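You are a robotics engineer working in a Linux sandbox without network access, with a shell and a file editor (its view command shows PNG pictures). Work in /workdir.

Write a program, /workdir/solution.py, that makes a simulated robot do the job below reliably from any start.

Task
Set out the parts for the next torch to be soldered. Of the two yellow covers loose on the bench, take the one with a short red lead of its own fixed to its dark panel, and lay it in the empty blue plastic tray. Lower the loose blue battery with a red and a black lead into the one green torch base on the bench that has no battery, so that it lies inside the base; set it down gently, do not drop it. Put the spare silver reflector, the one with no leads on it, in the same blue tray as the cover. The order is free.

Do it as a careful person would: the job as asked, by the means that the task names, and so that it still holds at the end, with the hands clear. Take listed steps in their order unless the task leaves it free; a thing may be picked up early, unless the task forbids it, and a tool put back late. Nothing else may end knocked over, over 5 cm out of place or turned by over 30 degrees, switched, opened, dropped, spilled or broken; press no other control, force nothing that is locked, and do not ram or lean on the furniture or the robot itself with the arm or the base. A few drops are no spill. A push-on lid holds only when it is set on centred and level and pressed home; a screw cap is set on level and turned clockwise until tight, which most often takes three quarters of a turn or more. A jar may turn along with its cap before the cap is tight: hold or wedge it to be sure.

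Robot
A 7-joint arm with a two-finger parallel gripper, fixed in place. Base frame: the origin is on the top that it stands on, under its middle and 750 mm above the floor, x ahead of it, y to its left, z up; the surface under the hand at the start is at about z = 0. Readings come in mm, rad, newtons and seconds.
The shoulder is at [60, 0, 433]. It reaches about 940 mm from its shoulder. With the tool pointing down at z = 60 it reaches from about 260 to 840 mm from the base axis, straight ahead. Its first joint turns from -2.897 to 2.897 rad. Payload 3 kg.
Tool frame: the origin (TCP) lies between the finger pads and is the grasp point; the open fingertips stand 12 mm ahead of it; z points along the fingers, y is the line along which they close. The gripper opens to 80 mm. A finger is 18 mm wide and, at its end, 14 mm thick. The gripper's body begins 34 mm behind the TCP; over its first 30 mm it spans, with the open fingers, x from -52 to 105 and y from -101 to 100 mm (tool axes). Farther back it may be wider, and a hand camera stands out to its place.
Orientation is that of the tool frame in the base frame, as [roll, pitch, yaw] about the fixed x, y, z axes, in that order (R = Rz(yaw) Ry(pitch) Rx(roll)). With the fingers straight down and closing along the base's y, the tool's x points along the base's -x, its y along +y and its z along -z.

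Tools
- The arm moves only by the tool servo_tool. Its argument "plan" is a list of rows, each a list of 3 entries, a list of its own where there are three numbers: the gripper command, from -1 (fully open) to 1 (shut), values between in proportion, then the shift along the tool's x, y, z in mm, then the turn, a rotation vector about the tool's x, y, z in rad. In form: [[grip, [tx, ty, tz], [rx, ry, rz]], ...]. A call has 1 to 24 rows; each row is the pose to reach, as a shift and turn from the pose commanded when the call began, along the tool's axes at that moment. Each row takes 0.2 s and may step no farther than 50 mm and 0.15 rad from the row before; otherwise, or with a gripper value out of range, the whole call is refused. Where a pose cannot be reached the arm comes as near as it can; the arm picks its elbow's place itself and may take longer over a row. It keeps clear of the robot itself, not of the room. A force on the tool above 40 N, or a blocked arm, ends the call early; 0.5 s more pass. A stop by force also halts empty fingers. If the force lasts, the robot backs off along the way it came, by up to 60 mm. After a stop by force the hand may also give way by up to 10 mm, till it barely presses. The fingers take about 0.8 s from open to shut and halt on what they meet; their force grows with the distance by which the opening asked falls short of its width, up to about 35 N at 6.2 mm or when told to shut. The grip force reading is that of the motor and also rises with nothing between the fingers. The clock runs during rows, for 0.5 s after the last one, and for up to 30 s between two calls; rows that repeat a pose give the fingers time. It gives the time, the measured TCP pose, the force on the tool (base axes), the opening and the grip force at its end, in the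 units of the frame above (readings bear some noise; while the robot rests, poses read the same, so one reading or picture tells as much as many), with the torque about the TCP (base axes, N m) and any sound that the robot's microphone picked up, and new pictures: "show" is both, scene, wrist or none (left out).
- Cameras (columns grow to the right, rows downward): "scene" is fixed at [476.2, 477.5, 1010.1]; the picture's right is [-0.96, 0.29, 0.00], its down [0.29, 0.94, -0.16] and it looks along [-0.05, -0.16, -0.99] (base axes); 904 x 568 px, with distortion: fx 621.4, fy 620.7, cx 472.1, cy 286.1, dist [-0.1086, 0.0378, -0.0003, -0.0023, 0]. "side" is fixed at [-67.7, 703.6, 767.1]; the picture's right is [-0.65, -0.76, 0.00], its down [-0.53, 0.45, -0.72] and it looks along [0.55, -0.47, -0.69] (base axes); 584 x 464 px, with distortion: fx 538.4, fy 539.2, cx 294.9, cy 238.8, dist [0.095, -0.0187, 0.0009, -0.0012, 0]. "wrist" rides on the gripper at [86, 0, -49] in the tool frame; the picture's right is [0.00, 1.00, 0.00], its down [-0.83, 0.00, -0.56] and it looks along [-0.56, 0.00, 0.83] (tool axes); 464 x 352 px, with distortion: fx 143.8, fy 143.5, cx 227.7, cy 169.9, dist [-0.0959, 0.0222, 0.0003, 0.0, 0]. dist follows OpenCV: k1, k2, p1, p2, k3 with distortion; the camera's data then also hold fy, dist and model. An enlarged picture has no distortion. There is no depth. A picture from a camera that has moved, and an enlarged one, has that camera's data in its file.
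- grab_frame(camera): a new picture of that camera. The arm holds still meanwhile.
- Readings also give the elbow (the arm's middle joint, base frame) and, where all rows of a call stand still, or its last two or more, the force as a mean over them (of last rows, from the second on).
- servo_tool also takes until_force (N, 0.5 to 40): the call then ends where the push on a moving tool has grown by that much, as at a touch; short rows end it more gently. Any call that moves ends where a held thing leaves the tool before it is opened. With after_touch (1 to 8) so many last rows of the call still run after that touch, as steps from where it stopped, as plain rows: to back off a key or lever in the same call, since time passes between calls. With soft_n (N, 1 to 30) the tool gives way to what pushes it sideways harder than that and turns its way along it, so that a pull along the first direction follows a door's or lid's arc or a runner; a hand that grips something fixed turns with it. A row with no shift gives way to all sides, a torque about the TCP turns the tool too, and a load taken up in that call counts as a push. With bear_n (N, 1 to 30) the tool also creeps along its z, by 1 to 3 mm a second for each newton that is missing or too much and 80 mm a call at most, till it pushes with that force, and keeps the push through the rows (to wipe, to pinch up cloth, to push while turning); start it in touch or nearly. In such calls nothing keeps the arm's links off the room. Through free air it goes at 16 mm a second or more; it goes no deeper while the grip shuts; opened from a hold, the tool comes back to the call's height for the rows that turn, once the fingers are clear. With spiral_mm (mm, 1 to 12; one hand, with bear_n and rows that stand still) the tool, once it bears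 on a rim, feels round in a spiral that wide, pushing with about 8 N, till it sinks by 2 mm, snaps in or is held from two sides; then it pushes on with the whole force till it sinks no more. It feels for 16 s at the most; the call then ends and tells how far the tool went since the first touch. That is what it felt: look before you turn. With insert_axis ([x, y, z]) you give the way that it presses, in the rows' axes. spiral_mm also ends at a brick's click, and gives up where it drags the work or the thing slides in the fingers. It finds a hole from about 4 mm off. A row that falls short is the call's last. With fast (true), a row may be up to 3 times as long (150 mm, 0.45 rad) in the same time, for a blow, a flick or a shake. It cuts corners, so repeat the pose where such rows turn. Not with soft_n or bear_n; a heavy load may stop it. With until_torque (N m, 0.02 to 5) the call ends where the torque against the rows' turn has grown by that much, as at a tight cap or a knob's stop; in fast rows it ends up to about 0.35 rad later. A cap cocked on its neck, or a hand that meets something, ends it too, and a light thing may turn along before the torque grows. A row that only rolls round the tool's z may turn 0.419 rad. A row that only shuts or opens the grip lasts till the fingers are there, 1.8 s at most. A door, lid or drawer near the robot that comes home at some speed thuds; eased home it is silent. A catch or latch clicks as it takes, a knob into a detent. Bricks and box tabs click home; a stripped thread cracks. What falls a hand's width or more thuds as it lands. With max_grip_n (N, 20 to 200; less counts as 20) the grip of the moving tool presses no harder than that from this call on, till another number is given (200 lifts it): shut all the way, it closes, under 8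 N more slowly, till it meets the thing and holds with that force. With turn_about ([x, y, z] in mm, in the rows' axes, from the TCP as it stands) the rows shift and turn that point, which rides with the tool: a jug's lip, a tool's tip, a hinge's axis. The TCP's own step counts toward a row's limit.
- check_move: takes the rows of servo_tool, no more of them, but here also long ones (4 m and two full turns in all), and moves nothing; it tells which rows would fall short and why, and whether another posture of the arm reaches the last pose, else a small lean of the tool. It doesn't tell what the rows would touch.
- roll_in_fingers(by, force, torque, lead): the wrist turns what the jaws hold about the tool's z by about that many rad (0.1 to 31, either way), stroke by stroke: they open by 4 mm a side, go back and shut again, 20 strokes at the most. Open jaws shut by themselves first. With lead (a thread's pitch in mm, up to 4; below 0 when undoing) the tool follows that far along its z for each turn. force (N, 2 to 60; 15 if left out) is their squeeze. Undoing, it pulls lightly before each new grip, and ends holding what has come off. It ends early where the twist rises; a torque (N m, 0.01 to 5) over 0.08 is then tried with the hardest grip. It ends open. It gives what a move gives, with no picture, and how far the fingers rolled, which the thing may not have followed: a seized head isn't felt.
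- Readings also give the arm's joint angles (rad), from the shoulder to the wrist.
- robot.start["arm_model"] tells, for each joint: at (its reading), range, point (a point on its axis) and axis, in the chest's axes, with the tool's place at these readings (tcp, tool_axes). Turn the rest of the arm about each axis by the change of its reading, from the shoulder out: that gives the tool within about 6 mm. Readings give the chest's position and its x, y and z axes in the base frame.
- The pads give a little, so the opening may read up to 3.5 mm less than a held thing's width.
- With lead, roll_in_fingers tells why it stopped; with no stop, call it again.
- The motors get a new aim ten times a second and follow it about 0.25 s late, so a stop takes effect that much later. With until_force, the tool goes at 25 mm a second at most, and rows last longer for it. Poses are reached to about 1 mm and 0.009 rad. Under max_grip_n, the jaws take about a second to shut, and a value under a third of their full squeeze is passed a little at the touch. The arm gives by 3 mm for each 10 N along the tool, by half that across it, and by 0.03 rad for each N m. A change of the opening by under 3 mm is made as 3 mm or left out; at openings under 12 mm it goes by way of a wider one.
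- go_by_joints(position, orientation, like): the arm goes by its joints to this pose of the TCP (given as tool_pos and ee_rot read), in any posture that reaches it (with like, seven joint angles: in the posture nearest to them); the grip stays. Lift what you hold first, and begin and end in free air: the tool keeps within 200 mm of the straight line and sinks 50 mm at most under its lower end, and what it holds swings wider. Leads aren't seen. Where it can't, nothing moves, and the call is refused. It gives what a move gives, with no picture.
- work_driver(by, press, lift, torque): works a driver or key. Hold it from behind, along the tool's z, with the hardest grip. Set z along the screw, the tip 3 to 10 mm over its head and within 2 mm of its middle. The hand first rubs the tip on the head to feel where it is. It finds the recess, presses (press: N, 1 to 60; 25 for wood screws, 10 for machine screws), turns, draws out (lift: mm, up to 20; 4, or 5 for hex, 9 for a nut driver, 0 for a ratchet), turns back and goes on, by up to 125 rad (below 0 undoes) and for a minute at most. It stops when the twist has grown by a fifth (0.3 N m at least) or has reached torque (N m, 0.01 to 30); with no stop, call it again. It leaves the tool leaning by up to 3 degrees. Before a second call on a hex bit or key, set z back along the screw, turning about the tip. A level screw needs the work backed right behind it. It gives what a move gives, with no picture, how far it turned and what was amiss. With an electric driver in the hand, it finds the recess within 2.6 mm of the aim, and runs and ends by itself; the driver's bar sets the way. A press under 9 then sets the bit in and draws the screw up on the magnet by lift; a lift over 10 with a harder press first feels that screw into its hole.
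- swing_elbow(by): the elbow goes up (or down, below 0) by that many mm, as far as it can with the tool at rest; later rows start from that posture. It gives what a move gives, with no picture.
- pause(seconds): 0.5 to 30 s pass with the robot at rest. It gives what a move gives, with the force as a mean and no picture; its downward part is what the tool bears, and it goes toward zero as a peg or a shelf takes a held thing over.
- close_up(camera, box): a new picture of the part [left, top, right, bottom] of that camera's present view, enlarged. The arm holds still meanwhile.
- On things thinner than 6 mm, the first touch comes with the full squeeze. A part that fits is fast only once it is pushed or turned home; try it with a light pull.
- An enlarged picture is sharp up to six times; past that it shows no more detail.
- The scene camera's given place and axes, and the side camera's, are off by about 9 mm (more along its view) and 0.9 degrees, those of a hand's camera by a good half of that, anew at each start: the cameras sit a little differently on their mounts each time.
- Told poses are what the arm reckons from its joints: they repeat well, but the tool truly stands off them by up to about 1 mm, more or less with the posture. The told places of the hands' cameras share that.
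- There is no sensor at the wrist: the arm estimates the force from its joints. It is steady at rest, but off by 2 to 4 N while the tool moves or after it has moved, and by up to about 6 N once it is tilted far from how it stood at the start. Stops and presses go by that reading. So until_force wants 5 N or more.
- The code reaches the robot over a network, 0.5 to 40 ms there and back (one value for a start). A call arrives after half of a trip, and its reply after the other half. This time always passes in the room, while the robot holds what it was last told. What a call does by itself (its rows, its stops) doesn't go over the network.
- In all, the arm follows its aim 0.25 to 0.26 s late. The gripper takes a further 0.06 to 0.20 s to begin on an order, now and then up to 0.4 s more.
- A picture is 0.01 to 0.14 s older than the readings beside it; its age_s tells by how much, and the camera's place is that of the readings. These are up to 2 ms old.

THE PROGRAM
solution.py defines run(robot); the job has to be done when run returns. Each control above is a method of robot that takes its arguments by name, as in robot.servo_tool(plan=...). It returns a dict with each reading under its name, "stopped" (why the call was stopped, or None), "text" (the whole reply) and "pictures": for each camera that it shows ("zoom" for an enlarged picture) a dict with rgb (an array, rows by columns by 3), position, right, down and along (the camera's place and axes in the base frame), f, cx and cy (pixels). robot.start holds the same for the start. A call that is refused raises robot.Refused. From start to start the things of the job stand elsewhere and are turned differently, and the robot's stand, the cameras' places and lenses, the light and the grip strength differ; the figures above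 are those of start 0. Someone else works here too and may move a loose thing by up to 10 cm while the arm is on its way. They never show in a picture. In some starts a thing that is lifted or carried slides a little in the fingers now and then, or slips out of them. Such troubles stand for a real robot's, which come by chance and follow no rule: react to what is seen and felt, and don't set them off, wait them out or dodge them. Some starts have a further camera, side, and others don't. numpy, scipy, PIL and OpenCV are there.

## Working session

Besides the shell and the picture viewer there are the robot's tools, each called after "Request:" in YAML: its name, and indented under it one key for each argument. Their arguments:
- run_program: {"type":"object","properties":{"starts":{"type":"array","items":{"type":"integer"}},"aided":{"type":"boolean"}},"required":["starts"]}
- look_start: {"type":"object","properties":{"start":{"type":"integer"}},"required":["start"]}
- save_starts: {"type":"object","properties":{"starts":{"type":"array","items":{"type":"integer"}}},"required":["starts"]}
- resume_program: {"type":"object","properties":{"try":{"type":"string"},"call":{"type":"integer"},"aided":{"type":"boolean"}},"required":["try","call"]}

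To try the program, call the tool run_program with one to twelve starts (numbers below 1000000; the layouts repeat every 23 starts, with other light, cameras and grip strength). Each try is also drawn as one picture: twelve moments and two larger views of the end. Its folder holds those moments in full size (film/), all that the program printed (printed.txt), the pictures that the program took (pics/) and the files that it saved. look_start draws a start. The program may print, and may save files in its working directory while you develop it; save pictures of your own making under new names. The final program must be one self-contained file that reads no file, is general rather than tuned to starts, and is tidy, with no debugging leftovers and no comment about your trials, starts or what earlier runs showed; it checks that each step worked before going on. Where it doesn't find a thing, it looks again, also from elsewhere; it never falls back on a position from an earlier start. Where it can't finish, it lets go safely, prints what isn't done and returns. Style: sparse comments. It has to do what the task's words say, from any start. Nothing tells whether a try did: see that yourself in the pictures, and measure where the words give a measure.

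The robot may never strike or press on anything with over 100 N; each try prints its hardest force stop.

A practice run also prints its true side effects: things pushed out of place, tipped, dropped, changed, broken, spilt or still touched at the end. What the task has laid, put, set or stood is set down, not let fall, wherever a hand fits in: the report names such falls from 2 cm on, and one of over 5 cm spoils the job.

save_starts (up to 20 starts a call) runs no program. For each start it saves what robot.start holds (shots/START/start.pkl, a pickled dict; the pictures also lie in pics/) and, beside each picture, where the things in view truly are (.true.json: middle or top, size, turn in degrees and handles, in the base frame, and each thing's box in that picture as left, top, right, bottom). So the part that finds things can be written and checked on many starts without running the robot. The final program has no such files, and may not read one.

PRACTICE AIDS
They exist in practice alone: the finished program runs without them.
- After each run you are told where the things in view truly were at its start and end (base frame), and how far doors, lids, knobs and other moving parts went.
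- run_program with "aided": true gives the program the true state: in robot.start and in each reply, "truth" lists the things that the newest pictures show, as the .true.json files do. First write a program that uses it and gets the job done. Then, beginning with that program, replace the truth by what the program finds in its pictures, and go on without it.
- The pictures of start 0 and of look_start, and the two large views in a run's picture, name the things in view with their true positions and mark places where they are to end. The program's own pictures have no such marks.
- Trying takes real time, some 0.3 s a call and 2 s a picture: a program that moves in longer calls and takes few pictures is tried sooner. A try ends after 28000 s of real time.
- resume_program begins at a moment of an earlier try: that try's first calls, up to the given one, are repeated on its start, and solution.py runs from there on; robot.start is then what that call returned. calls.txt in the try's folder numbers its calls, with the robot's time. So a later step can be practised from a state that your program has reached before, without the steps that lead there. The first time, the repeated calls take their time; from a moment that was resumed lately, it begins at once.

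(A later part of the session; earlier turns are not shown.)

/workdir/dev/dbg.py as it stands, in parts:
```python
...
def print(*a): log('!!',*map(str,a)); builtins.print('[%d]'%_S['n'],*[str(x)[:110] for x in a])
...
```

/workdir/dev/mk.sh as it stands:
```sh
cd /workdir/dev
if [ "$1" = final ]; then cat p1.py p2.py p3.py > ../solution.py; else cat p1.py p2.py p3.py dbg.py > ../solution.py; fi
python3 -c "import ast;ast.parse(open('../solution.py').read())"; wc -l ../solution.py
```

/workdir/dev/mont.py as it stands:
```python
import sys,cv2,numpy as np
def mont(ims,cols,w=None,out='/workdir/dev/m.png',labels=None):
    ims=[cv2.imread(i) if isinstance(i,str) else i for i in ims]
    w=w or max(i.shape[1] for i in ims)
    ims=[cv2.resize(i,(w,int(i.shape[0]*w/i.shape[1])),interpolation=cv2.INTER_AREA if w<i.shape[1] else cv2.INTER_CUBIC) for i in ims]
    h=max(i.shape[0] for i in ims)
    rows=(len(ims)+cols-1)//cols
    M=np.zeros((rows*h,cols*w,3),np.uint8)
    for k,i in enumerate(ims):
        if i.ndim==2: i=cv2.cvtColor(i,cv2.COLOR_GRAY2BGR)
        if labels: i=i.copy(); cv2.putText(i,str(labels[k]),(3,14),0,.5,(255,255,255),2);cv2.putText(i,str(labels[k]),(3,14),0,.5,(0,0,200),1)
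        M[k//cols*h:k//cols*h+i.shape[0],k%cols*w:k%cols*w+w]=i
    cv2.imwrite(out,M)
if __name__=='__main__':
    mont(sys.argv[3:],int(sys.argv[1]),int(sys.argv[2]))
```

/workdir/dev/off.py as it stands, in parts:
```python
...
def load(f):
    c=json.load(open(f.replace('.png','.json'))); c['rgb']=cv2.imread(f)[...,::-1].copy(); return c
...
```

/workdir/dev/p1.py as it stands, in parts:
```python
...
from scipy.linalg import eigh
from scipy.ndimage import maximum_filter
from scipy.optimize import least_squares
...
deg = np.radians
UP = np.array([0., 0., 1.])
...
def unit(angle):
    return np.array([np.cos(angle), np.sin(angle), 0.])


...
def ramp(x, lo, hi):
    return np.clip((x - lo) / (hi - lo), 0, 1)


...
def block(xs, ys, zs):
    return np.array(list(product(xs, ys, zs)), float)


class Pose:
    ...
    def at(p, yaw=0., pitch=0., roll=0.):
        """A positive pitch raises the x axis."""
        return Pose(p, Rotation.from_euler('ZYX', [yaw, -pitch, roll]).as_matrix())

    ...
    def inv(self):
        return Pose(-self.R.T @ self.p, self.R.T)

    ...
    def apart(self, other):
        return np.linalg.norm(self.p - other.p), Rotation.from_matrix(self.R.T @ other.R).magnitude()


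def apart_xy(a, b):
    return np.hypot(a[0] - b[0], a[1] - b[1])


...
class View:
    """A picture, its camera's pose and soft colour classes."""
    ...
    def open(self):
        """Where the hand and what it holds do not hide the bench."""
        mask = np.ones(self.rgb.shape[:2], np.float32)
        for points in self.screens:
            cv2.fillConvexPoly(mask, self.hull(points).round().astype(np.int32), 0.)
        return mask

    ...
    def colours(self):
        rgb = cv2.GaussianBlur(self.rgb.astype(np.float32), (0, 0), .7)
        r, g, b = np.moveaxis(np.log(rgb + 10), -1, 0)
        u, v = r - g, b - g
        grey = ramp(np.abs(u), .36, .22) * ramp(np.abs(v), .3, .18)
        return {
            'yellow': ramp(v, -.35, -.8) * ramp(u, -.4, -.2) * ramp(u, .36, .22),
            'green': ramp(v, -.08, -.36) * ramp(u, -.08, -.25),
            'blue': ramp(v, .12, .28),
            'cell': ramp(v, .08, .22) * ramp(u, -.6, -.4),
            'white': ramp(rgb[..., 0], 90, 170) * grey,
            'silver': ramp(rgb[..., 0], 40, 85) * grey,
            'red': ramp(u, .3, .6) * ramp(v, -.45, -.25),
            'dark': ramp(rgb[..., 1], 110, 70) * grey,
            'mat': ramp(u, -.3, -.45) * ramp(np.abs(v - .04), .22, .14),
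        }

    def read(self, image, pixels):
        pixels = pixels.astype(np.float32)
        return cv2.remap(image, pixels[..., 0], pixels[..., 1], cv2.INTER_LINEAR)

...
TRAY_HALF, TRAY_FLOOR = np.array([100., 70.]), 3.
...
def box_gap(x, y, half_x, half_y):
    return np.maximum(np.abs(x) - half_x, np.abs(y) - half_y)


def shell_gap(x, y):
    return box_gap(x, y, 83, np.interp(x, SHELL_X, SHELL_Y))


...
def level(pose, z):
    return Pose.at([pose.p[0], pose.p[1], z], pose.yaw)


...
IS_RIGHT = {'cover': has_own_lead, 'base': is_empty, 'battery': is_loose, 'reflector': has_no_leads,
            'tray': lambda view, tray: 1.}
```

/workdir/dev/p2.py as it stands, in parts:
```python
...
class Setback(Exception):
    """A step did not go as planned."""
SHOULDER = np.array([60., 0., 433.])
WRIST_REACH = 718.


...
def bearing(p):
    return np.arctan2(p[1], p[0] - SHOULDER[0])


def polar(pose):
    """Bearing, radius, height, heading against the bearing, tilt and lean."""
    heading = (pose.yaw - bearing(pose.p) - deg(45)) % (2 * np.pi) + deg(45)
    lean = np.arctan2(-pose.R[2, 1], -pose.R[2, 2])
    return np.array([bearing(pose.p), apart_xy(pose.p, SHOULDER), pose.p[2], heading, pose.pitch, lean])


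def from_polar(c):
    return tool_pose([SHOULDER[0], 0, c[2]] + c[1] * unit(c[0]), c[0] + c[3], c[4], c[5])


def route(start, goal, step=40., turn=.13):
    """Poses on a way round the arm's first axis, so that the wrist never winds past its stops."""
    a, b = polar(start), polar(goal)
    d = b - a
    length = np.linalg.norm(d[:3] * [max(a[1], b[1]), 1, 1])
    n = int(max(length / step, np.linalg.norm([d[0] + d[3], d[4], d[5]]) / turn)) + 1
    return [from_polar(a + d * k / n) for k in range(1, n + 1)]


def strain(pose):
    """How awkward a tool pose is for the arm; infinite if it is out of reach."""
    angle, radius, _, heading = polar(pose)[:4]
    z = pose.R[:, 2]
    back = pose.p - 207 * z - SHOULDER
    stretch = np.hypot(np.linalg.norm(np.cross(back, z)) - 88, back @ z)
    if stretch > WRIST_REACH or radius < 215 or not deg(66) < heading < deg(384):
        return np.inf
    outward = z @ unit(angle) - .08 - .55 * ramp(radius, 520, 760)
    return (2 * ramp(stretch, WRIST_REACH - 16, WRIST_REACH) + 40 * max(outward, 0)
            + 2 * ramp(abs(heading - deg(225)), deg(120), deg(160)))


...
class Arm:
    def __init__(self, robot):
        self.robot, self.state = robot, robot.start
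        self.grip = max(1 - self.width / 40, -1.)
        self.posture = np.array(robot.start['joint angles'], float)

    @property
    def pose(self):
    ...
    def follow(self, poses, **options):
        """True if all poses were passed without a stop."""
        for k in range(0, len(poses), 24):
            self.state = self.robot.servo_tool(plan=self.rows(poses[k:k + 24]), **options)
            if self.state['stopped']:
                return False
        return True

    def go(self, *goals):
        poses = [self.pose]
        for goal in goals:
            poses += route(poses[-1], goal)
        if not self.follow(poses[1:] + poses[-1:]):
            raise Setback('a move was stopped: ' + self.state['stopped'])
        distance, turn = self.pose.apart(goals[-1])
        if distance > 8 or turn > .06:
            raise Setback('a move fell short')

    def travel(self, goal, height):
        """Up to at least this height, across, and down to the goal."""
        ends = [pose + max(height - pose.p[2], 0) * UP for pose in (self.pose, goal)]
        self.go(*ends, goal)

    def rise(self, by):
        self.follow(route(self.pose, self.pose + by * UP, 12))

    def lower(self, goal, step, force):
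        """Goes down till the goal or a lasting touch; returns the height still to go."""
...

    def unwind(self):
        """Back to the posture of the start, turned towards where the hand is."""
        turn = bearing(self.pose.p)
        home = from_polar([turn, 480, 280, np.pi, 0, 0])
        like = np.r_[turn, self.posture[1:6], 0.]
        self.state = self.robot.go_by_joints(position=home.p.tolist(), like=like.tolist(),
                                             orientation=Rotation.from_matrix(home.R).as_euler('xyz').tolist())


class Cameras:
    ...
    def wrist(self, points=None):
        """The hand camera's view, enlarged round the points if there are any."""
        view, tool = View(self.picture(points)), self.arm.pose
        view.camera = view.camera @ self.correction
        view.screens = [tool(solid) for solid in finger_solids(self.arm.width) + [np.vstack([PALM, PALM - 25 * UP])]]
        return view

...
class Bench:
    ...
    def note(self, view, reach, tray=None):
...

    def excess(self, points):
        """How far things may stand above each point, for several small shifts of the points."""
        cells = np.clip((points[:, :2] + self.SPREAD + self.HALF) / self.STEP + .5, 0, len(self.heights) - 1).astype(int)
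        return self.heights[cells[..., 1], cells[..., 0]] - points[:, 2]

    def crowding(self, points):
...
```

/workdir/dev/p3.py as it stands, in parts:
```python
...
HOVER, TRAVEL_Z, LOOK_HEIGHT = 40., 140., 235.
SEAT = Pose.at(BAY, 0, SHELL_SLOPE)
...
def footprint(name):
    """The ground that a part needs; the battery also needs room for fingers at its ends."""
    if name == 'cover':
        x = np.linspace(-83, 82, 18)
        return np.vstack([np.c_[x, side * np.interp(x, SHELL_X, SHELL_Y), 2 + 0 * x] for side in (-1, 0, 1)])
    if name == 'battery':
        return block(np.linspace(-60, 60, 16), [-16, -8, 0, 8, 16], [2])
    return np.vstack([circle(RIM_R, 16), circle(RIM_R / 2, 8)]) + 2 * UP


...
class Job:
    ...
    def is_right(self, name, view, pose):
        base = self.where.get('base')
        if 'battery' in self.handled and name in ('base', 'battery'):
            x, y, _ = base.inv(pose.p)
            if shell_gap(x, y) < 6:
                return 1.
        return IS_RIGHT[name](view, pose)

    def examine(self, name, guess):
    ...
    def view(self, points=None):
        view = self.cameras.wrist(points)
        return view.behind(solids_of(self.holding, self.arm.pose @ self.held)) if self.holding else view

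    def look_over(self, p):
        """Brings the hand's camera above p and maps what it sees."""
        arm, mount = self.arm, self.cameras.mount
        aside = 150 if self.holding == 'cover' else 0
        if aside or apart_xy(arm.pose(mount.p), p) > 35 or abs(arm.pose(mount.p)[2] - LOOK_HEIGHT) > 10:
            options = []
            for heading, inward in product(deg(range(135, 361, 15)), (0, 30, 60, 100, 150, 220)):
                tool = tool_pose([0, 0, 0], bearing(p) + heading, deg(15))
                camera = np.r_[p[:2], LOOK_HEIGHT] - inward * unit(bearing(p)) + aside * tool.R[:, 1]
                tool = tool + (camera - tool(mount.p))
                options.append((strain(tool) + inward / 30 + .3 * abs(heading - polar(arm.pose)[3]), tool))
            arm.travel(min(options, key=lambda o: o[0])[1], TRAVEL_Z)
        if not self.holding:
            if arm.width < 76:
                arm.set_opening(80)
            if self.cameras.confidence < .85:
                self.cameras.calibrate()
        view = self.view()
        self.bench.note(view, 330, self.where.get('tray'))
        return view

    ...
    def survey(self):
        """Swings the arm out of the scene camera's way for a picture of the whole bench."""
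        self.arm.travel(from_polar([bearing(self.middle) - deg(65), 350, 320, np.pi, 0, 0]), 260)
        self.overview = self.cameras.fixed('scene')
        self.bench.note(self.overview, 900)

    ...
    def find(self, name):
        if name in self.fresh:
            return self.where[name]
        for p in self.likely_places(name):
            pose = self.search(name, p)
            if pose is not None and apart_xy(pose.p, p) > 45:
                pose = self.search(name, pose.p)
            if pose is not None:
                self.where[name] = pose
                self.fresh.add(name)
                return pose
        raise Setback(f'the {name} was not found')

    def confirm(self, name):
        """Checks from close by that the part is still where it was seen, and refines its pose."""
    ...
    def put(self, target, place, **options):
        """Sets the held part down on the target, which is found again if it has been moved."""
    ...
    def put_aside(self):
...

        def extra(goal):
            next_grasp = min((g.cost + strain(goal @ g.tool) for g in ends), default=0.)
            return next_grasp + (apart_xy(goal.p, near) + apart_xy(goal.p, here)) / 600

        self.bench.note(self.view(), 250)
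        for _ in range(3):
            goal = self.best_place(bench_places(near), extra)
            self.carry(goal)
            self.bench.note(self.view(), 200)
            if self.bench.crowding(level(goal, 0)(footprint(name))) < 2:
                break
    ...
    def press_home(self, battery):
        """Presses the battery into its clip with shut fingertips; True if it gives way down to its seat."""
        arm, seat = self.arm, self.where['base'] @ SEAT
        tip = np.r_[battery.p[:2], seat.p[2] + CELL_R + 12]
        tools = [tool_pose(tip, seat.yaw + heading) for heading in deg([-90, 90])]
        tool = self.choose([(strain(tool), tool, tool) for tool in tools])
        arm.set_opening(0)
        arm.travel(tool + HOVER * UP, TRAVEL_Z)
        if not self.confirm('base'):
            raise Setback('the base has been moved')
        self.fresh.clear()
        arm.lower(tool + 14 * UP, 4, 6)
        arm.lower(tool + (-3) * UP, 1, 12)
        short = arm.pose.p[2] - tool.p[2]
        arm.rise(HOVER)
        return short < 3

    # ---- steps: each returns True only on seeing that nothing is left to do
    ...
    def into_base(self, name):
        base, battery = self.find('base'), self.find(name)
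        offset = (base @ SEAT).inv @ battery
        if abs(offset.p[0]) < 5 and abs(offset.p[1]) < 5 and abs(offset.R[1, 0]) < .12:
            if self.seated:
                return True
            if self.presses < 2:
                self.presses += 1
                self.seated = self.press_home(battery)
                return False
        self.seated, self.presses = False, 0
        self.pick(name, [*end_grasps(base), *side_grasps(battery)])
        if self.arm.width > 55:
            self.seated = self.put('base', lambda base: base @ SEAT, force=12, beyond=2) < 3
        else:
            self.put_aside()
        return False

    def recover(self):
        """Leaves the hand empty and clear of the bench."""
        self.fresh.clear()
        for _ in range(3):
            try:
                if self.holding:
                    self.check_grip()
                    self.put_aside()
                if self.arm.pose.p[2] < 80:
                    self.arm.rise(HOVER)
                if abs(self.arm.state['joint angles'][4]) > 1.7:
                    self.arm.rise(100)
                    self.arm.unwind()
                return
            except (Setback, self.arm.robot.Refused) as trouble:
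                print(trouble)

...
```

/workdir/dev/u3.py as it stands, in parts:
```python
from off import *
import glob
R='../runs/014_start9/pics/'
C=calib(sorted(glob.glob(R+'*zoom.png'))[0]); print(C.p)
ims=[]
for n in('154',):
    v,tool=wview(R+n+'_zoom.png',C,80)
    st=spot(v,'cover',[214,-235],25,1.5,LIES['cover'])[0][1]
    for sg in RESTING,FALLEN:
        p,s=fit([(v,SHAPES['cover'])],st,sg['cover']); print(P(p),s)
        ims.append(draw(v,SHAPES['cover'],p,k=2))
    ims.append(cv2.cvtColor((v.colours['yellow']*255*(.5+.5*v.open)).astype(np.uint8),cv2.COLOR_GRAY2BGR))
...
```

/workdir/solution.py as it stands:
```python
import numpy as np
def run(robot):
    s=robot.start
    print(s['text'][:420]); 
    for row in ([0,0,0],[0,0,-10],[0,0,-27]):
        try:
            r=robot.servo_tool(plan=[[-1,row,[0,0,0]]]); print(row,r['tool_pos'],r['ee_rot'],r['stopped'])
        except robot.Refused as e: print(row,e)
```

```bash
cd /workdir; for s in 21 2; do echo == $s; grep -E 'look_over|options' runs/014_start$s/log.txt | cut -c1-130; done; grep -E 'examine cover|  fit yellow' runs/014_start{2,5,21}/log.txt | cut -c1-140 | tail -42
```

```text
== 21
  5   9.5  look_over [359.9, 76.7, 0.0] -> . [0.3, 0.2, -0.1, 2.6, 0.0, 0.6, -0.0]
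  8  13.9  look_over [800.9, -100.3, 0.0] -> . [0.0, 1.0, -0.0, 1.2, -0.3, 1.0, -1.3]
  9  13.9    options ((3.66 [318.8, -0.2, 8.1] 764.22) (3.66 [138.8, 0.2, -8.1] 764.22))
 18  24.6    options ((18.19 [170.7, -0.8, 10.1] 295.86) (18.22 [162.6, -0.8, 10.1] 306.66))
 31  42.8  look_over [364.7, 64.0, -0.9] -> . [1.1, 0.3, -0.9, 2.6, 0.6, 0.7, -0.2]
 33  42.8  look_over [364.3, 43.1, 2.7] -> . [1.1, 0.3, -0.9, 2.6, 0.6, 0.7, -0.2]
 41  54.7  look_over [728.9, -313.3, 0.0] -> . [2.4, -1.3, -2.2, 0.9, -1.2, 1.4, -0.8]
 46  60.3  look_over [359.9, 55.7, 0.0] -> . [2.0, -0.8, -1.8, 2.7, -1.4, 1.1, -0.1]
 49  63.6  look_over [530.9, -77.3, 26.6] -> . [2.1, -1.0, -2.0, 2.1, -1.2, 1.2, -0.1]
 50  63.6    options ((0.14 [250.9, 0.0, -0.0] 483.87) (0.18 [190.9, -0.0, -0.0] 483.87))
 59  73.6    options ((2.76 [252.5, 0.4, -0.1] 359.48) (3.14 [237.5, 0.4, -0.1] 359.35))
 72  89.7  look_over [364.5, 65.4, -0.6] -> . [2.0, -0.9, -1.8, 2.7, -1.4, 1.1, -0.1]
 75  91.5  look_over [405.7, 100.0, 27.8] -> . [2.2, -0.9, -1.9, 2.5, -1.3, 1.2, 0.0]
 78  96.2  look_over [539.9, -199.3, 0.0] -> . [1.9, -1.0, -2.1, 1.9, -1.1, 1.2, -0.0]
 81  99.9  look_over [816.9, -195.3, 9.0] -> . [2.5, -1.3, -2.1, 1.1, -1.3, 1.3, -1.2]
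 82  99.9    options ((5.82 [349.0, 10.0, 0.0] 761.17) (6.23 [169.0, 0.0, -0.0] 761.16))
 92 110.8    options ((0.49 [237.7, 8.5, -0.0] 630.78) (0.52 [237.7, 8.5, -0.0] 630.78))
105 130.4  look_over [543.3, -216.3, -1.3] -> . [2.0, -0.9, -2.1, 1.9, -1.1, 1.2, -0.2]
108 132.7  look_over [653.4, -165.3, 6.7] -> . [2.3, -1.1, -2.2, 1.6, -1.1, 1.3, -0.3]
109 132.7    options ((0.00 [329.9, -0.0, -0.0] 615.67) (0.91 [149.9, 0.0, 0.0] 615.67))
130 162.7  look_over [543.1, -215.6, 0.5] -> . [1.9, -1.0, -2.2, 1.7, -0.8, 1.2, 0.5]
133 164.6  look_over [533.1, -248.9, 13.0] -> . [1.9, -1.0, -2.2, 1.7, -0.8, 1.2, 0.5]
136 168.3  look_over [363.9, 65.1, -0.2] -> . [2.0, -0.8, -1.9, 2.5, -1.0, 1.0, 0.7]
138 168.3  look_over [361.4, 45.9, 2.2] -> . [2.0, -0.8, -1.9, 2.5, -1.0, 1.0, 0.7]
141 170.6  look_over [405.9, 99.7, 29.0] -> . [2.2, -0.9, -2.0, 2.4, -1.0, 1.0, 0.7]
== 2
  6  10.9  look_over [266.3, 433.0, 0.0] -> . [1.2, 0.5, -0.1, 2.0, 0.0, 0.9, -0.0]
  9  15.8  look_over [797.3, 319.0, 0.0] -> . [0.6, 1.1, -0.0, 1.0, -0.3, 1.0, -1.5]
 14  18.7  look_over [695.3, 520.0, 0.0] -> . [0.8, 1.1, 0.1, 1.1, -0.4, 0.9, -1.8]
 15  18.7    options ((6.81 [312.4, 6.8, 7.6] 805.01) (6.88 [312.4, 13.8, 7.6] 805.01))
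 24  28.6    options ((18.03 [215.0, 7.5, 8.1] 548.89) (18.05 [211.1, 7.5, 8.1] 524.97))
 37  44.9  look_over [268.1, 450.2, 0.7] -> . [1.4, 0.6, -0.2, 2.0, -0.0, 0.8, -0.4]
 39  44.9  look_over [289.4, 455.0, 5.2] -> . [1.4, 0.6, -0.2, 2.0, -0.0, 0.8, -0.4]
 42  48.5  look_over [513.3, 364.0, 26.6] -> . [1.0, 0.8, -0.3, 1.6, 0.1, 1.0, -0.5]
 43  48.5    options ((0.03 [230.2, -0.0, -0.0] 594.49) (0.05 [215.2, -0.0, -0.0] 594.49))
 52  58.3    options ((7.36 [300.3, -0.4, -0.1] 508.73) (7.72 [120.3, -0.4, -0.1] 510.53))
 65  76.2  look_over [267.6, 450.3, 0.8] -> . [1.4, 0.3, -0.1, 2.4, -0.6, 0.4, -1.1]
 68  77.9  look_over [224.5, 482.3, 29.0] -> . [1.5, 0.4, -0.1, 2.3, -0.5, 0.5, -1.0]
 71  82.8  look_over [596.3, 361.0, 0.0] -> . [0.9, 0.8, -0.2, 1.6, -0.1, 0.9, -1.1]
 74  86.0  look_over [777.3, 464.0, 9.0] -> . [0.7, 1.1, -0.0, 1.1, -0.3, 0.8, -2.1]
 75  86.0    options ((9.47 [344.8, 35.0, -0.0] 838.35) (10.27 [344.9, 35.0, -0.0] 841.25))
 85  96.0    options ((0.61 [238.2, 30.6, 0.0] 606.22) (0.63 [238.2, 30.6, 0.0] 606.22))
 99 115.6  look_over [598.6, 375.5, -0.2] -> . [1.1, 0.9, -0.4, 1.4, 0.2, 1.0, -1.0]
102 117.6  look_over [523.8, 367.7, 7.9] -> . [1.2, 0.8, -0.5, 1.7, 0.1, 0.9, -1.0]
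103 117.6    options ((0.00 [150.3, -0.0, 0.0] 591.57) (0.00 [330.3, 0.0, -0.0] 591.57))
124 147.6  look_over [599.0, 376.7, 2.0] -> . [0.8, 0.5, -0.2, 2.2, -0.3, 0.2, -2.3]
126 147.6  look_over [605.3, 342.4, 14.7] -> . [0.8, 0.5, -0.2, 2.2, -0.3, 0.2, -2.3]
129 151.1  look_over [267.1, 449.9, 1.1] -> . [1.7, 0.4, -0.4, 2.4, -0.4, 0.4, -1.3]
131 151.1  look_over [289.0, 455.1, -1.9] -> . [1.7, 0.4, -0.4, 2.4, -0.4, 0.4, -1.3]
134 153.2  look_over [224.3, 482.9, 30.0] -> . [1.8, 0.4, -0.3, 2.3, -0.2, 0.5, -1.1]
runs/014_start5/log.txt:  9  12.4     fit yellow 1 0.98 moved 0.48
runs/014_start5/log.txt:  9  12.4  examine cover <755.6 437.5 0.0 y-10.0 p0.0 r0.0> -> <754.3 438.0 -0.0 y-5.6 p-0.3 r-0.1> | None true [754
runs/014_start5/log.txt: 13  16.4     fit yellow 1 0.97 moved 1.10
runs/014_start5/log.txt: 13  16.4     fit yellow 2 0.94 moved 0.55
runs/014_start5/log.txt: 18  22.1     fit yellow 1 0.81 moved 0.82
runs/014_start5/log.txt: 22  29.2     fit yellow 1 0.90 moved 1.84
runs/014_start5/log.txt: 35  42.8     fit yellow 1 0.79 moved 2.74
runs/014_start5/log.txt: 35  42.8     fit yellow 1 0.97 moved 2.11
runs/014_start5/log.txt: 35  42.8  examine cover <323.8 245.7 0.0 y160.0 p0.0 r0.0> -> <323.4 243.6 0.6 y156.3 p-3.0 r7.5> | <323.8 242.7 1.
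runs/014_start5/log.txt:126 143.3     fit yellow 1 0.80 moved 2.16
runs/014_start5/log.txt:126 143.3     fit yellow 1 0.95 moved 2.54
runs/014_start5/log.txt:126 143.3  examine cover <326.4 243.6 0.0 y160.0 p0.0 r0.0> -> <323.6 243.3 1.2 y156.2 p-3.4 r7.4> | <323.4 243.6 0.
runs/014_start21/log.txt:  9  13.9     fit yellow 1 0.88 moved 2.52
runs/014_start21/log.txt:  9  13.9  examine cover <806.9 -115.3 0.0 y-50.0 p0.0 r0.0> -> <807.7 -116.0 -2.3 y-50.5 p-0.2 r0.1> | None true [
runs/014_start21/log.txt: 13  18.2     fit yellow 1 0.98 moved 3.56
runs/014_start21/log.txt: 13  18.2     fit yellow 2 0.71 moved 2.85
runs/014_start21/log.txt: 18  24.6     fit yellow 1 1.00 moved 1.02
runs/014_start21/log.txt: 21  29.5     fit yellow 1 1.00 moved 1.05
runs/014_start21/log.txt: 34  42.8     fit yellow 1 0.52 moved 1.54
runs/014_start21/log.txt: 34  42.8     fit yellow 1 0.70 moved 4.02
runs/014_start21/log.txt: 34  42.8  examine cover <364.3 43.1 0.0 y180.0 p0.0 r0.0> -> None | <364.3 43.1 2.7 y178.4 p-0.1 r0.2> true [362.0
runs/014_start21/log.txt: 35  42.8     fit yellow 1 0.09 moved 5.38
runs/014_start21/log.txt: 35  42.8     fit yellow 1 0.08 moved 4.37
runs/014_start21/log.txt: 35  42.8  examine cover <307.3 103.1 0.0 y-90.0 p0.0 r0.0> -> None | <364.3 43.1 2.7 y178.4 p-0.1 r0.2> true [362.
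runs/014_start21/log.txt: 36  42.8     fit yellow 1 0.08 moved 3.66
runs/014_start21/log.txt: 36  42.8     fit yellow 1 0.09 moved 7.30
runs/014_start21/log.txt: 36  42.8  examine cover <304.3 -13.9 0.0 y90.0 p0.0 r0.0> -> None | <364.3 43.1 2.7 y178.4 p-0.1 r0.2> true [362.0
runs/014_start21/log.txt: 42  54.7     fit yellow 1 0.35 moved 3.56
runs/014_start21/log.txt: 42  54.7     fit yellow 1 0.52 moved 10.27
runs/014_start21/log.txt: 42  54.7  examine cover <734.9 -334.3 0.0 y-60.0 p0.0 r0.0> -> None | <364.3 43.1 2.7 y178.4 p-0.1 r0.2> true [362
runs/014_start21/log.txt: 43  54.7     fit yellow 1 0.07 moved 1.21
runs/014_start21/log.txt: 43  54.7     fit yellow 1 0.10 moved 6.53
runs/014_start21/log.txt: 43  54.7  examine cover <803.9 -427.3 0.0 y130.0 p0.0 r0.0> -> None | <364.3 43.1 2.7 y178.4 p-0.1 r0.2> true [362
runs/014_start21/log.txt: 44  54.7     fit yellow 1 0.07 moved 1.02
runs/014_start21/log.txt: 44  54.7     fit yellow 1 0.09 moved 4.00
runs/014_start21/log.txt: 44  54.7  examine cover <815.9 -352.3 0.0 y-150.0 p0.0 r0.0> -> None | <364.3 43.1 2.7 y178.4 p-0.1 r0.2> true [36
runs/014_start21/log.txt: 47  60.3     fit yellow 1 0.58 moved 3.48
runs/014_start21/log.txt: 47  60.3     fit yellow 1 0.70 moved 3.44
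runs/014_start21/log.txt: 47  60.3  examine cover <362.9 43.7 0.0 y180.0 p0.0 r0.0> -> <361.4 45.9 2.2 y178.7 p-5.1 r-2.8> | <364.3 43.1 2.7
runs/014_start21/log.txt:139 168.3     fit yellow 1 0.53 moved 1.03
runs/014_start21/log.txt:139 168.3     fit yellow 1 0.75 moved 3.60
runs/014_start21/log.txt:139 168.3  examine cover <361.4 42.9 0.0 y180.0 p0.0 r0.0> -> <362.6 46.4 0.6 y178.6 p-7.5 r-8.6> | <361.4 45.9 2.2
```

```bash
cd /workdir/dev; python3 - <<'EOF'
s=open('p1.py').read()
s=s.replace("""        return {
            'yellow': ramp(v, -.35, -.8) * ramp(u, -.4, -.2) * ramp(u, .36, .22),""","""        glare = ramp(rgb[..., 0], 170, 225) * ramp(v, -.02, -.14)
        return {
            'yellow': np.maximum(ramp(v, -.35, -.8), glare) * ramp(u, -.4, -.2) * ramp(u, .36, .22),""")
s=s.replace("""            'mat': ramp""","""            'lead': ramp(cv2.morphologyEx(g, cv2.MORPH_BLACKHAT, np.ones((5, 5))), .07, .2),
            'mat': ramp""")
open('p1.py','w').write(s)
EOF
python3 u3.py | head -3
cat > u4.py <<'EOF'
from off import *
import glob
ims=[]
for f in ['014_start0/pics/083_wrist','014_start0/pics/002_scene']+[sorted(glob.glob(f'../runs/{r}/pics/*_wrist.png'))[k][8:-4] for r,k in(('014_start5',8),('014_start9',9),('014_start21',11),('014_start2',9))]:
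    v=View(load('../runs/'+f+'.png')); im=v.rgb[...,::-1].copy(); im[v.colours['lead']>.5]=(255,0,255)
    if 'scene' in f: im=im[200:552,200:664]
    ims.append(im)
mont(ims,3,500)
EOF
python3 u4.py
```

```text
[ 2.14 -1.65 10.76]
<212.9 -235.6 -0.7 y98.5 p-0.4 r-0.4> 0.8581081081081081
<214.1 -234.7 1.0 y98.3 p-0.6 r-4.1> 0.8847700569339411
```

View /workdir/dev/m.png

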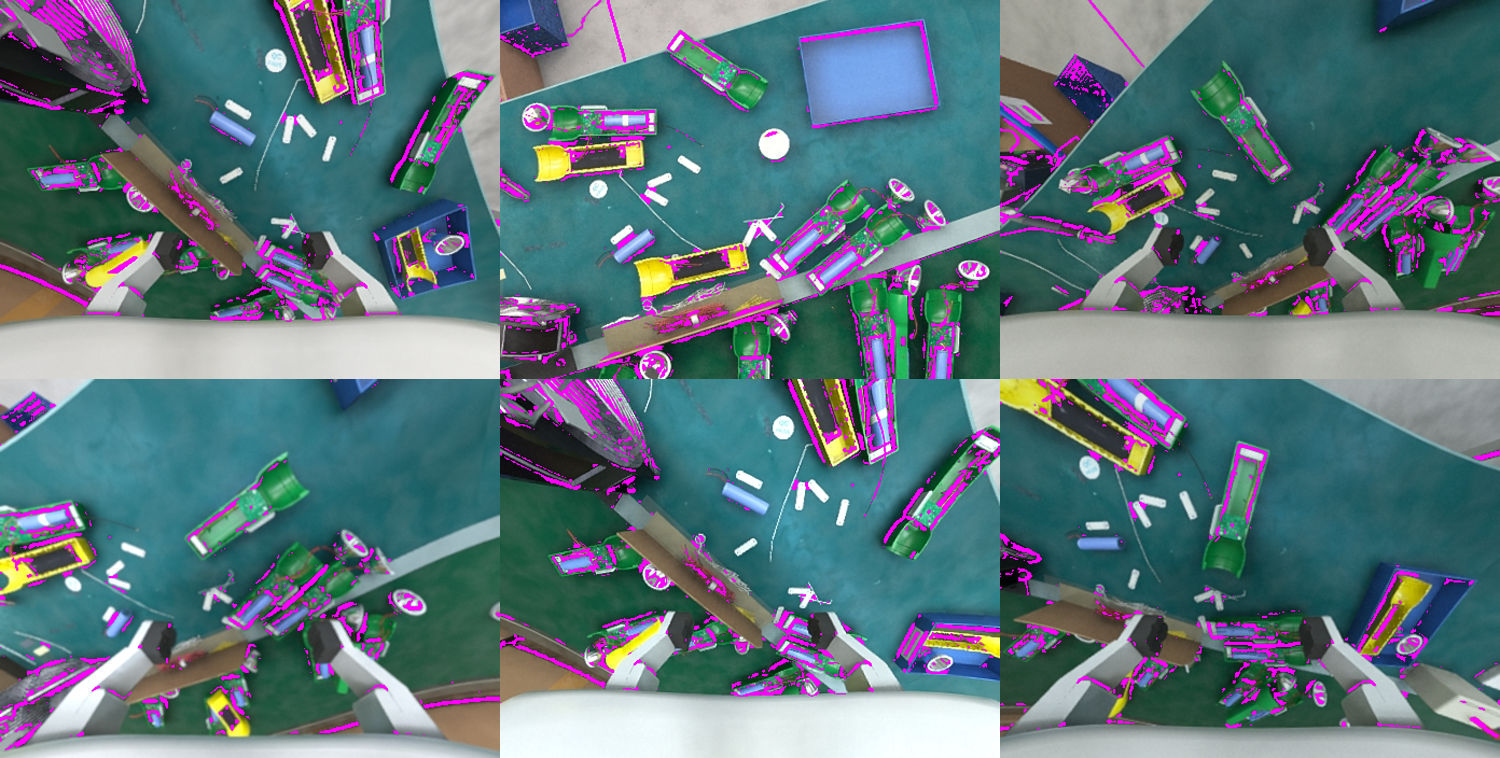

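```bash
cd /workdir/dev; cat > u5.py <<'EOF'
from off import *
import glob
NM={'cover':'cover with a red lead','base':'empty torch base','tray':'finished goods tray','battery':'wired battery','reflector':'spare reflector'}
lead=np.array([[711,295,26],[671,307,27],[632,322,19],[601,350,9],[587,364,5]],float)
lead=np.vstack([np.linspace(a,b,10) for a,b in zip(lead,lead[1:])])
B0=Pose.at([731,480,0],deg(19)); L=B0.inv(lead)
for s in range(23):
    T={}
    for f in glob.glob(f'../shots/{s}/*.true.json')+glob.glob(f'../shots/{s}/pics/*.true.json'):
        j=json.load(open(f)); j=j if isinstance(j,list) else j.get('things',j)
        for t in j:
            if 'yaw' in t: T[t['name']]=t
    try:
        G=lambda n:Pose.at(np.array(T[NM[n]]['centre'])*[1,1,0],deg(T[NM[n]]['yaw']))
        W=G('battery')(L); b=G('base').inv(W); k=np.argmin(box_gap(b[:,0],b[:,1],83,25))
        print(s,'refl',np.hypot(*G('reflector').inv(W)[:,:2].T).min().round(),'base fingers',box_gap(b[:,0]+34.3,b[:,1]+4,50,10).min().round(),'own leads',box_gap(b[:,0]-30,b[:,1]+4,30,10).min().round(),b[k])
    except KeyError as e: print(s,e)
EOF
python3 u5.py
```

```text
0 refl 113.0 base fingers 96.0 own leads 96.0 [  49.84 -110.      5.  ]
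1 refl 80.0 base fingers 106.0 own leads 106.0 [ 68.32 112.21  19.  ]
2 refl 122.0 base fingers 24.0 own leads 24.0 [-14.69 -38.07   5.  ]
3 refl 194.0 base fingers 53.0 own leads 53.0 [-20.89 -66.73   5.  ]
4 refl 181.0 base fingers 42.0 own leads 126.0 [-125.91   33.41    5.  ]
5 refl 159.0 base fingers 36.0 own leads 36.0 [-9.27 42.17  5.  ]
6 refl 225.0 base fingers 19.0 own leads 75.0 [-95.05  38.14   9.  ]
7 refl 191.0 base fingers 25.0 own leads 6.0 [66.08  8.6  14.56]
8 refl 141.0 base fingers 64.0 own leads 64.0 [-17.36 -77.71   5.  ]
9 refl 125.0 base fingers 69.0 own leads 138.0 [-137.91   74.92    5.  ]
10 refl 126.0 base fingers 34.0 own leads 21.0 [ 61.62 -34.93   5.  ]
11 refl 202.0 base fingers 14.0 own leads 61.0 [-76.98  20.46   5.  ]
12 refl 133.0 base fingers 55.0 own leads 76.0 [-98.08  60.78   5.  ]
13 refl 177.0 base fingers 27.0 own leads 111.0 [-111.44   29.64    5.  ]
14 refl 124.0 base fingers 61.0 own leads 38.0 [100.74  41.25  19.  ]
15 refl 92.0 base fingers 62.0 own leads 62.0 [ 54.66 -76.01   5.  ]
16 refl 112.0 base fingers 67.0 own leads 151.0 [-151.14  -56.54    5.  ]
17 refl 218.0 base fingers 25.0 own leads 6.0 [66.08  8.6  14.56]
18 refl 199.0 base fingers 45.0 own leads 45.0 [  7.92 -58.93   5.  ]
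19 refl 91.0 base fingers 25.0 own leads 6.0 [66.08  8.6  14.56]
20 refl 239.0 base fingers 55.0 own leads 55.0 [ 17.76 -68.68   5.  ]
21 refl 142.0 base fingers 61.0 own leads 61.0 [ 61.36 -75.27   5.  ]
22 refl 192.0 base fingers 43.0 own leads 128.0 [-127.64   13.2     5.  ]
```

```bash
cd /workdir/dev; python3 - <<'EOF'
def sub(s,a,b):
    assert s.count(a)==1,(s.count(a),a)
    return s.replace(a,b)
s=open('p1.py').read()
s=sub(s,"""            'lead': ramp(cv2.morphologyEx(g, cv2.MORPH_BLACKHAT, np.ones((5, 5))), .07, .2),
""","")
s=sub(s,"from scipy.ndimage import maximum_filter","from scipy.ndimage import distance_transform_edt, maximum_filter")
open('p1.py','w').write(s)

s=open('p2.py').read()
s=sub(s,"WRIST_REACH = 718.\n","WRIST_NEAR, WRIST_FAR = 285., 718.\n")
s=sub(s,"""    n = int(max(length / step, np.linalg.norm([d[0] + d[3], d[4], d[5]]) / turn)) + 1
""","""    n = int(max(length / step, np.hypot(abs(d[0] + d[3]) + abs(d[5]), d[4]) / turn)) + 1
""")
s=sub(s,'''def strain(pose):
    """How awkward a tool pose is for the arm; infinite if it is out of reach."""
    angle, radius, _, heading = polar(pose)[:4]
    z = pose.R[:, 2]
    back = pose.p - 207 * z - SHOULDER
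    stretch = np.hypot(np.linalg.norm(np.cross(back, z)) - 88, back @ z)
    if stretch > WRIST_REACH or radius < 215 or not deg(66) < heading < deg(384):
        return np.inf
    outward = z @ unit(angle) - .08 - .55 * ramp(radius, 520, 760)
    return (2 * ramp(stretch, WRIST_REACH - 16, WRIST_REACH) + 40 * max(outward, 0)
            + 2 * ramp(abs(heading - deg(225)), deg(120), deg(160)))
''','''def stretch(pose):
    """The distance from the shoulder to the wrist."""
    z = pose.R[:, 2]
    back = pose.p - 207 * z - SHOULDER
    return np.hypot(np.linalg.norm(np.cross(back, z)) - 88, back @ z)


def strain(pose):
    """How awkward a tool pose is for the arm; infinite if it is out of reach."""
    (angle, radius, _, heading), length = polar(pose)[:4], stretch(pose)
    if not (WRIST_NEAR - 50 < length < WRIST_FAR and radius > 215 and deg(66) < heading < deg(384)):
        return np.inf
    outward = pose.R[:, 2] @ unit(angle) - .08 - .55 * ramp(radius, 520, 760)
    return (2 * ramp(length, WRIST_FAR - 16, WRIST_FAR) + 4 * ramp(length, WRIST_NEAR + 15, WRIST_NEAR - 50)
            + 40 * max(outward, 0) + 2 * ramp(abs(heading - deg(225)), deg(120), deg(160)))


def lifted(pose, height):
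    """Raised to the height, and moved outwards where the arm would fold too far."""
    if pose.p[2] < height:
        pose = pose + (height - pose.p[2]) * UP
        while stretch(pose) < WRIST_NEAR:
            pose = pose + 10 * unit(bearing(pose.p))
    return pose
''')
s=sub(s,"""        self.posture = np.array(robot.start['joint angles'], float)
""","""        self.posture = np.array(robot.start['joint angles'], float)
        self.stuck = False
""")
s=sub(s,'''        """True if all poses were passed without a stop."""
        for k in range(0, len(poses), 24):
            self.state = self.robot.servo_tool(plan=self.rows(poses[k:k + 24]), **options)
            if self.state['stopped']:
                return False
        return True
''','''        """True if all poses were passed without a stop."""
        for k in range(0, len(poses), 24):
            rows = poses[k:k + 24]
            self.state = self.robot.servo_tool(plan=self.rows(rows), **options)
            if self.state['stopped']:
                return False
            distance, turn = self.pose.apart(rows[-1])
            if distance > 25 or turn > .08:
                self.stuck = True
                raise Setback('a move fell short')
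        return True
''')
s=sub(s,"""        distance, turn = self.pose.apart(goals[-1])
        if distance > 8 or turn > .06:
            raise Setback('a move fell short')
""","""        if self.pose.apart(goals[-1])[0] > 8:
            raise Setback('a move ended off its goal')
""")
s=sub(s,"""        ends = [pose + max(height - pose.p[2], 0) * UP for pose in (self.pose, goal)]
        self.go(*ends, goal)
""","""        self.go(lifted(self.pose, height), lifted(goal, height), goal)
""")
s=sub(s,'''    def unwind(self):
        """Back to the posture of the start, turned towards where the hand is."""
        turn = bearing(self.pose.p)
        home = from_polar([turn, 480, 280, np.pi, 0, 0])
        like = np.r_[turn, self.posture[1:6], 0.]
        self.state = self.robot.go_by_joints(position=home.p.tolist(), like=like.tolist(),
                                             orientation=Rotation.from_matrix(home.R).as_euler('xyz').tolist())
''','''    def raise_elbow(self):
        if abs(self.state['joint angles'][2]) > .55:
            self.state = self.robot.swing_elbow(by=250)

    def stand_by(self, turn, radius=480):
        """Goes to a high pose at this bearing, in the posture of the start."""
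        if not self.stuck and self.pose.p[2] < 200:
            self.go(lifted(self.pose, 200))
        goal = from_polar([turn, radius, 320, np.pi, 0, 0])
        self.state = self.robot.go_by_joints(position=goal.p.tolist(), like=[turn, *self.posture[1:6], 0.],
                                             orientation=Rotation.from_matrix(goal.R).as_euler('xyz').tolist())
        self.stuck = False
''')
s=sub(s,"self.posture = np.array(robot.start['joint angles'], float)","self.posture = list(robot.start['joint angles'])")
s=sub(s,'''    def excess(self, points):
        """How far things may stand above each point, for several small shifts of the points."""
        cells = np.clip((points[:, :2] + self.SPREAD + self.HALF) / self.STEP + .5, 0, len(self.heights) - 1).astype(int)
        return self.heights[cells[..., 1], cells[..., 0]] - points[:, 2]
''','''    def cells(self, xy):
        index = np.clip((xy + self.HALF) / self.STEP + .5, 0, len(self.heights) - 1).astype(int)
        return index[..., 1], index[..., 0]

    def room(self):
        """For each cell, the distance to the nearest thing."""
        return distance_transform_edt(self.heights < self.PART) * self.STEP

    def excess(self, points):
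        """How far things may stand above each point, for several small shifts of the points."""
        return self.heights[self.cells(points[:, :2] + self.SPREAD)] - points[:, 2]
''')
open('p2.py','w').write(s)

s=open('p3.py').read()
s=sub(s,"""        return block(np.linspace(-60, 60, 16), [-16, -8, 0, 8, 16], [2])""","""        return block(np.linspace(-56, 72, 17), [-16, -8, 0, 8, 16], [2])""")
s=sub(s,"the battery also needs room for fingers at its ends.","the battery also needs room for its leads and for fingers at its ends.")
s=sub(s,'''        base = self.where.get('base')
        if 'battery' in self.handled and name in ('base', 'battery'):
            x, y, _ = base.inv(pose.p)
            if shell_gap(x, y) < 6:
                return 1.
        return IS_RIGHT[name](view, pose)
''','''        """Tells a part from its look-alikes, unless it lies where only it can be."""
        if name in ('base', 'battery'):
            known = 'battery' in self.handled and shell_gap(*self.where['base'].inv(pose.p)[:2]) < 6
        else:
            known = name in self.handled and box_gap(*self.where['tray'].inv(pose.p)[:2], *TRAY_HALF) < 0
        return 1. if known else IS_RIGHT[name](view, pose)
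''')
s=sub(s,"product(deg(range(135, 361, 15)), (0, 30, 60, 100, 150, 220)):","product(deg(range(135, 361, 15)), (-90, -60, -30, 0, 30, 60, 100, 150, 220)):")
s=sub(s,"strain(tool) + inward / 30 +","strain(tool) + abs(inward) / 30 +")
s=sub(s,"""            arm.travel(min(options, key=lambda o: o[0])[1], TRAVEL_Z)
""","""            arm.travel(min(options, key=lambda o: o[0])[1], TRAVEL_Z)
            arm.raise_elbow()
""")
s=sub(s,"""        self.arm.travel(from_polar([bearing(self.middle) - deg(65), 350, 320, np.pi, 0, 0]), 260)
""","""        self.arm.stand_by(bearing(self.middle) - deg(65), 380)
""")
s=sub(s,"""                self.fresh.add(name)
                return pose
""","""                self.fresh.add(name)
                if name == 'tray':
                    self.bench.note(self.seen_in[name], 330, pose)
                return pose
""")
s=sub(s,'''        def extra(goal):
            next_grasp = min((g.cost + strain(goal @ g.tool) for g in ends), default=0.)
            return next_grasp + (apart_xy(goal.p, near) + apart_xy(goal.p, here)) / 600

        self.bench.note(self.view(), 250)
        for _ in range(3):
''','''        def extra(goal):
            next_grasp = min((g.cost + strain(goal @ g.tool) for g in ends), default=0.)
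            # Leads too thin to see stick out of the things nearby.
            tight = ramp(room[self.bench.cells(level(goal, 0)(footprint(name))[:, :2])].min(), 70, 0)
            return next_grasp + 6 * tight ** 2 + (apart_xy(goal.p, near) + apart_xy(goal.p, here)) / 900

        self.bench.note(self.view(), 250)
        for _ in range(3):
            room = self.bench.room()
''')
s=sub(s,"""        arm.lower(tool + 14 * UP, 4, 6)
        arm.lower(tool + (-3) * UP, 1, 12)
        short = arm.pose.p[2] - tool.p[2]
        arm.rise(HOVER)
        return short < 3
""","""        arm.lower(tool + 14 * UP, 4, 6)
        arm.lower(tool + (-6) * UP, 1, 14)
        short = arm.pose.p[2] - tool.p[2]
        arm.rise(HOVER)
        return short < 2.5
""")
s=sub(s,"""            self.seated = self.put('base', lambda base: base @ SEAT, force=12, beyond=2) < 3
""","""            self.put('base', lambda base: base @ SEAT, force=8, beyond=-2)
""")
s=sub(s,"""                if abs(self.arm.state['joint angles'][4]) > 1.7:
                    self.arm.rise(100)
                    self.arm.unwind()
""","""                if self.arm.stuck or abs(self.arm.state['joint angles'][4]) > 1.7:
                    self.arm.stand_by(bearing(self.arm.pose.p))
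""")
open('p3.py','w').write(s)
EOF
sh mk.sh
```

```text
1185 ../solution.py
```

Request:
run_program:
  starts: [9]
  aided: true

```text
start 9: the program ran to its end; ended at 169 s after 150 calls; force stops 0; side effects: none; picture: runs/016_start9/film.png
truly, at the start (base frame, mm): cover with a red lead middle [487.0, -704.0, 10.0], turned -96.0 degrees; finished goods tray middle [232.0, -231.0, 15.0], turned 8.0 degrees; wired battery middle [430.0, -781.0, 9.0], turned -71.0 degrees; empty torch base middle [369.0, -490.0, 11.0], turned 98.0 degrees; spare reflector middle [198.0, -578.0, 14.0], turned -32.0 degrees; reflector middle [480.0, -373.0, 17.0], turned to -0.0 degrees (shut 0.0, open 360.0); reflector lead middle [468.0, -442.0, 26.0], turned to -0.0 degrees (shut 0.0, open 360.0); reflector middle [528.0, -337.0, 17.0], turned to -0.1 degrees (shut 0.0, open 360.0); battery clip middle [367.0, -526.0, 14.0], slid to -0.0 (shut 0.0, open 2.0); conveyor switch middle [522.0, -56.0, 69.0], turned to -24.0 degrees (shut -24.0, open 24.0); green torch base middle [491.0, -507.0, 11.0], turned 114.0 degrees; green torch base middle [540.0, -463.0, 11.0], turned 110.0 degrees; reflector lead middle [590.0, -431.0, 19.0], turned to 0.0 degrees (shut 0.0, open 360.0); reflector middle [606.0, -399.0, 15.0], turned to -0.0 degrees (shut 0.0, open 360.0); reflector middle [631.0, -305.0, 15.0], turned to 0.0 degrees (shut 0.0, open 360.0); reflector lead middle [641.0, -327.0, 17.0], turned to 0.0 degrees (shut 0.0, open 360.0)
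truly, at the end (base frame, mm): cover with a red lead middle [257.0, -227.0, 12.0], turned 99.0 degrees; finished goods tray middle [236.0, -233.0, 15.0], turned 10.0 degrees; wired battery middle [378.0, -525.0, 14.0], turned 99.0 degrees; empty torch base middle [369.0, -490.0, 11.0], turned 99.0 degrees; spare reflector middle [208.0, -280.0, 17.0], turned 23.0 degrees; red lead middle [260.0, -234.0, 13.0], turned to -0.5 degrees (shut 0.0, open 360.0); red lead middle [261.0, -220.0, 15.0], turned to -1.0 degrees (shut 0.0, open 360.0); reflector middle [480.0, -373.0, 17.0], turned to -0.0 degrees (shut 0.0, open 360.0); reflector lead middle [468.0, -442.0, 26.0], turned to -0.0 degrees (shut 0.0, open 360.0); battery clip middle [366.0, -526.0, 14.0], slid to 0.8 (shut 0.0, open 2.0); reflector middle [528.0, -337.0, 17.0], turned to -0.1 degrees (shut 0.0, open 360.0); green torch base middle [491.0, -507.0, 11.0], turned 114.0 degrees; green torch base middle [540.0, -463.0, 11.0], turned 110.0 degrees; reflector lead middle [590.0, -431.0, 19.0], turned to 0.0 degrees (shut 0.0, open 360.0); led strip middle [470.0, -583.0, 1.0], turned -155.0 degrees; conveyor switch middle [522.0, -56.0, 69.0], turned to -24.0 degrees (shut -24.0, open 24.0)
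truly, parts that move: reflector turns from 0 (shut) to 360 (open) degrees: -0 at the start, -0 to -0 on the way, -0 at the end; reflector lead turns from 0 (shut) to 360 (open) degrees: -0 at the start, -0 to -0 on the way, -0 at the end; reflector turns from 0 (shut) to 360 (open) degrees: -0.1 at the start, -0.1 to -0.1 on the way, -0.1 at the end; battery clip slides from 0 (shut) to 2 (open) mm: -0 at the start, -0 to 1.7 on the way, 0.8 at the end; conveyor switch turns from -24 (shut) to 24 (open) degrees: -24 at the start, -24 to -24 on the way, -24 at the end; reflector lead turns from 0 (shut) to 360 (open) degrees: 0 at the start, 0 to 0 on the way, 0 at the end; reflector turns from 0 (shut) to 360 (open) degrees: -0 at the start, -0 to -0 on the way, -0 at the end; reflector turns from 0 (shut) to 360 (open) degrees: 0 at the start, 0 to 0 on the way, 0 at the end
[150] All three parts are in place.
```

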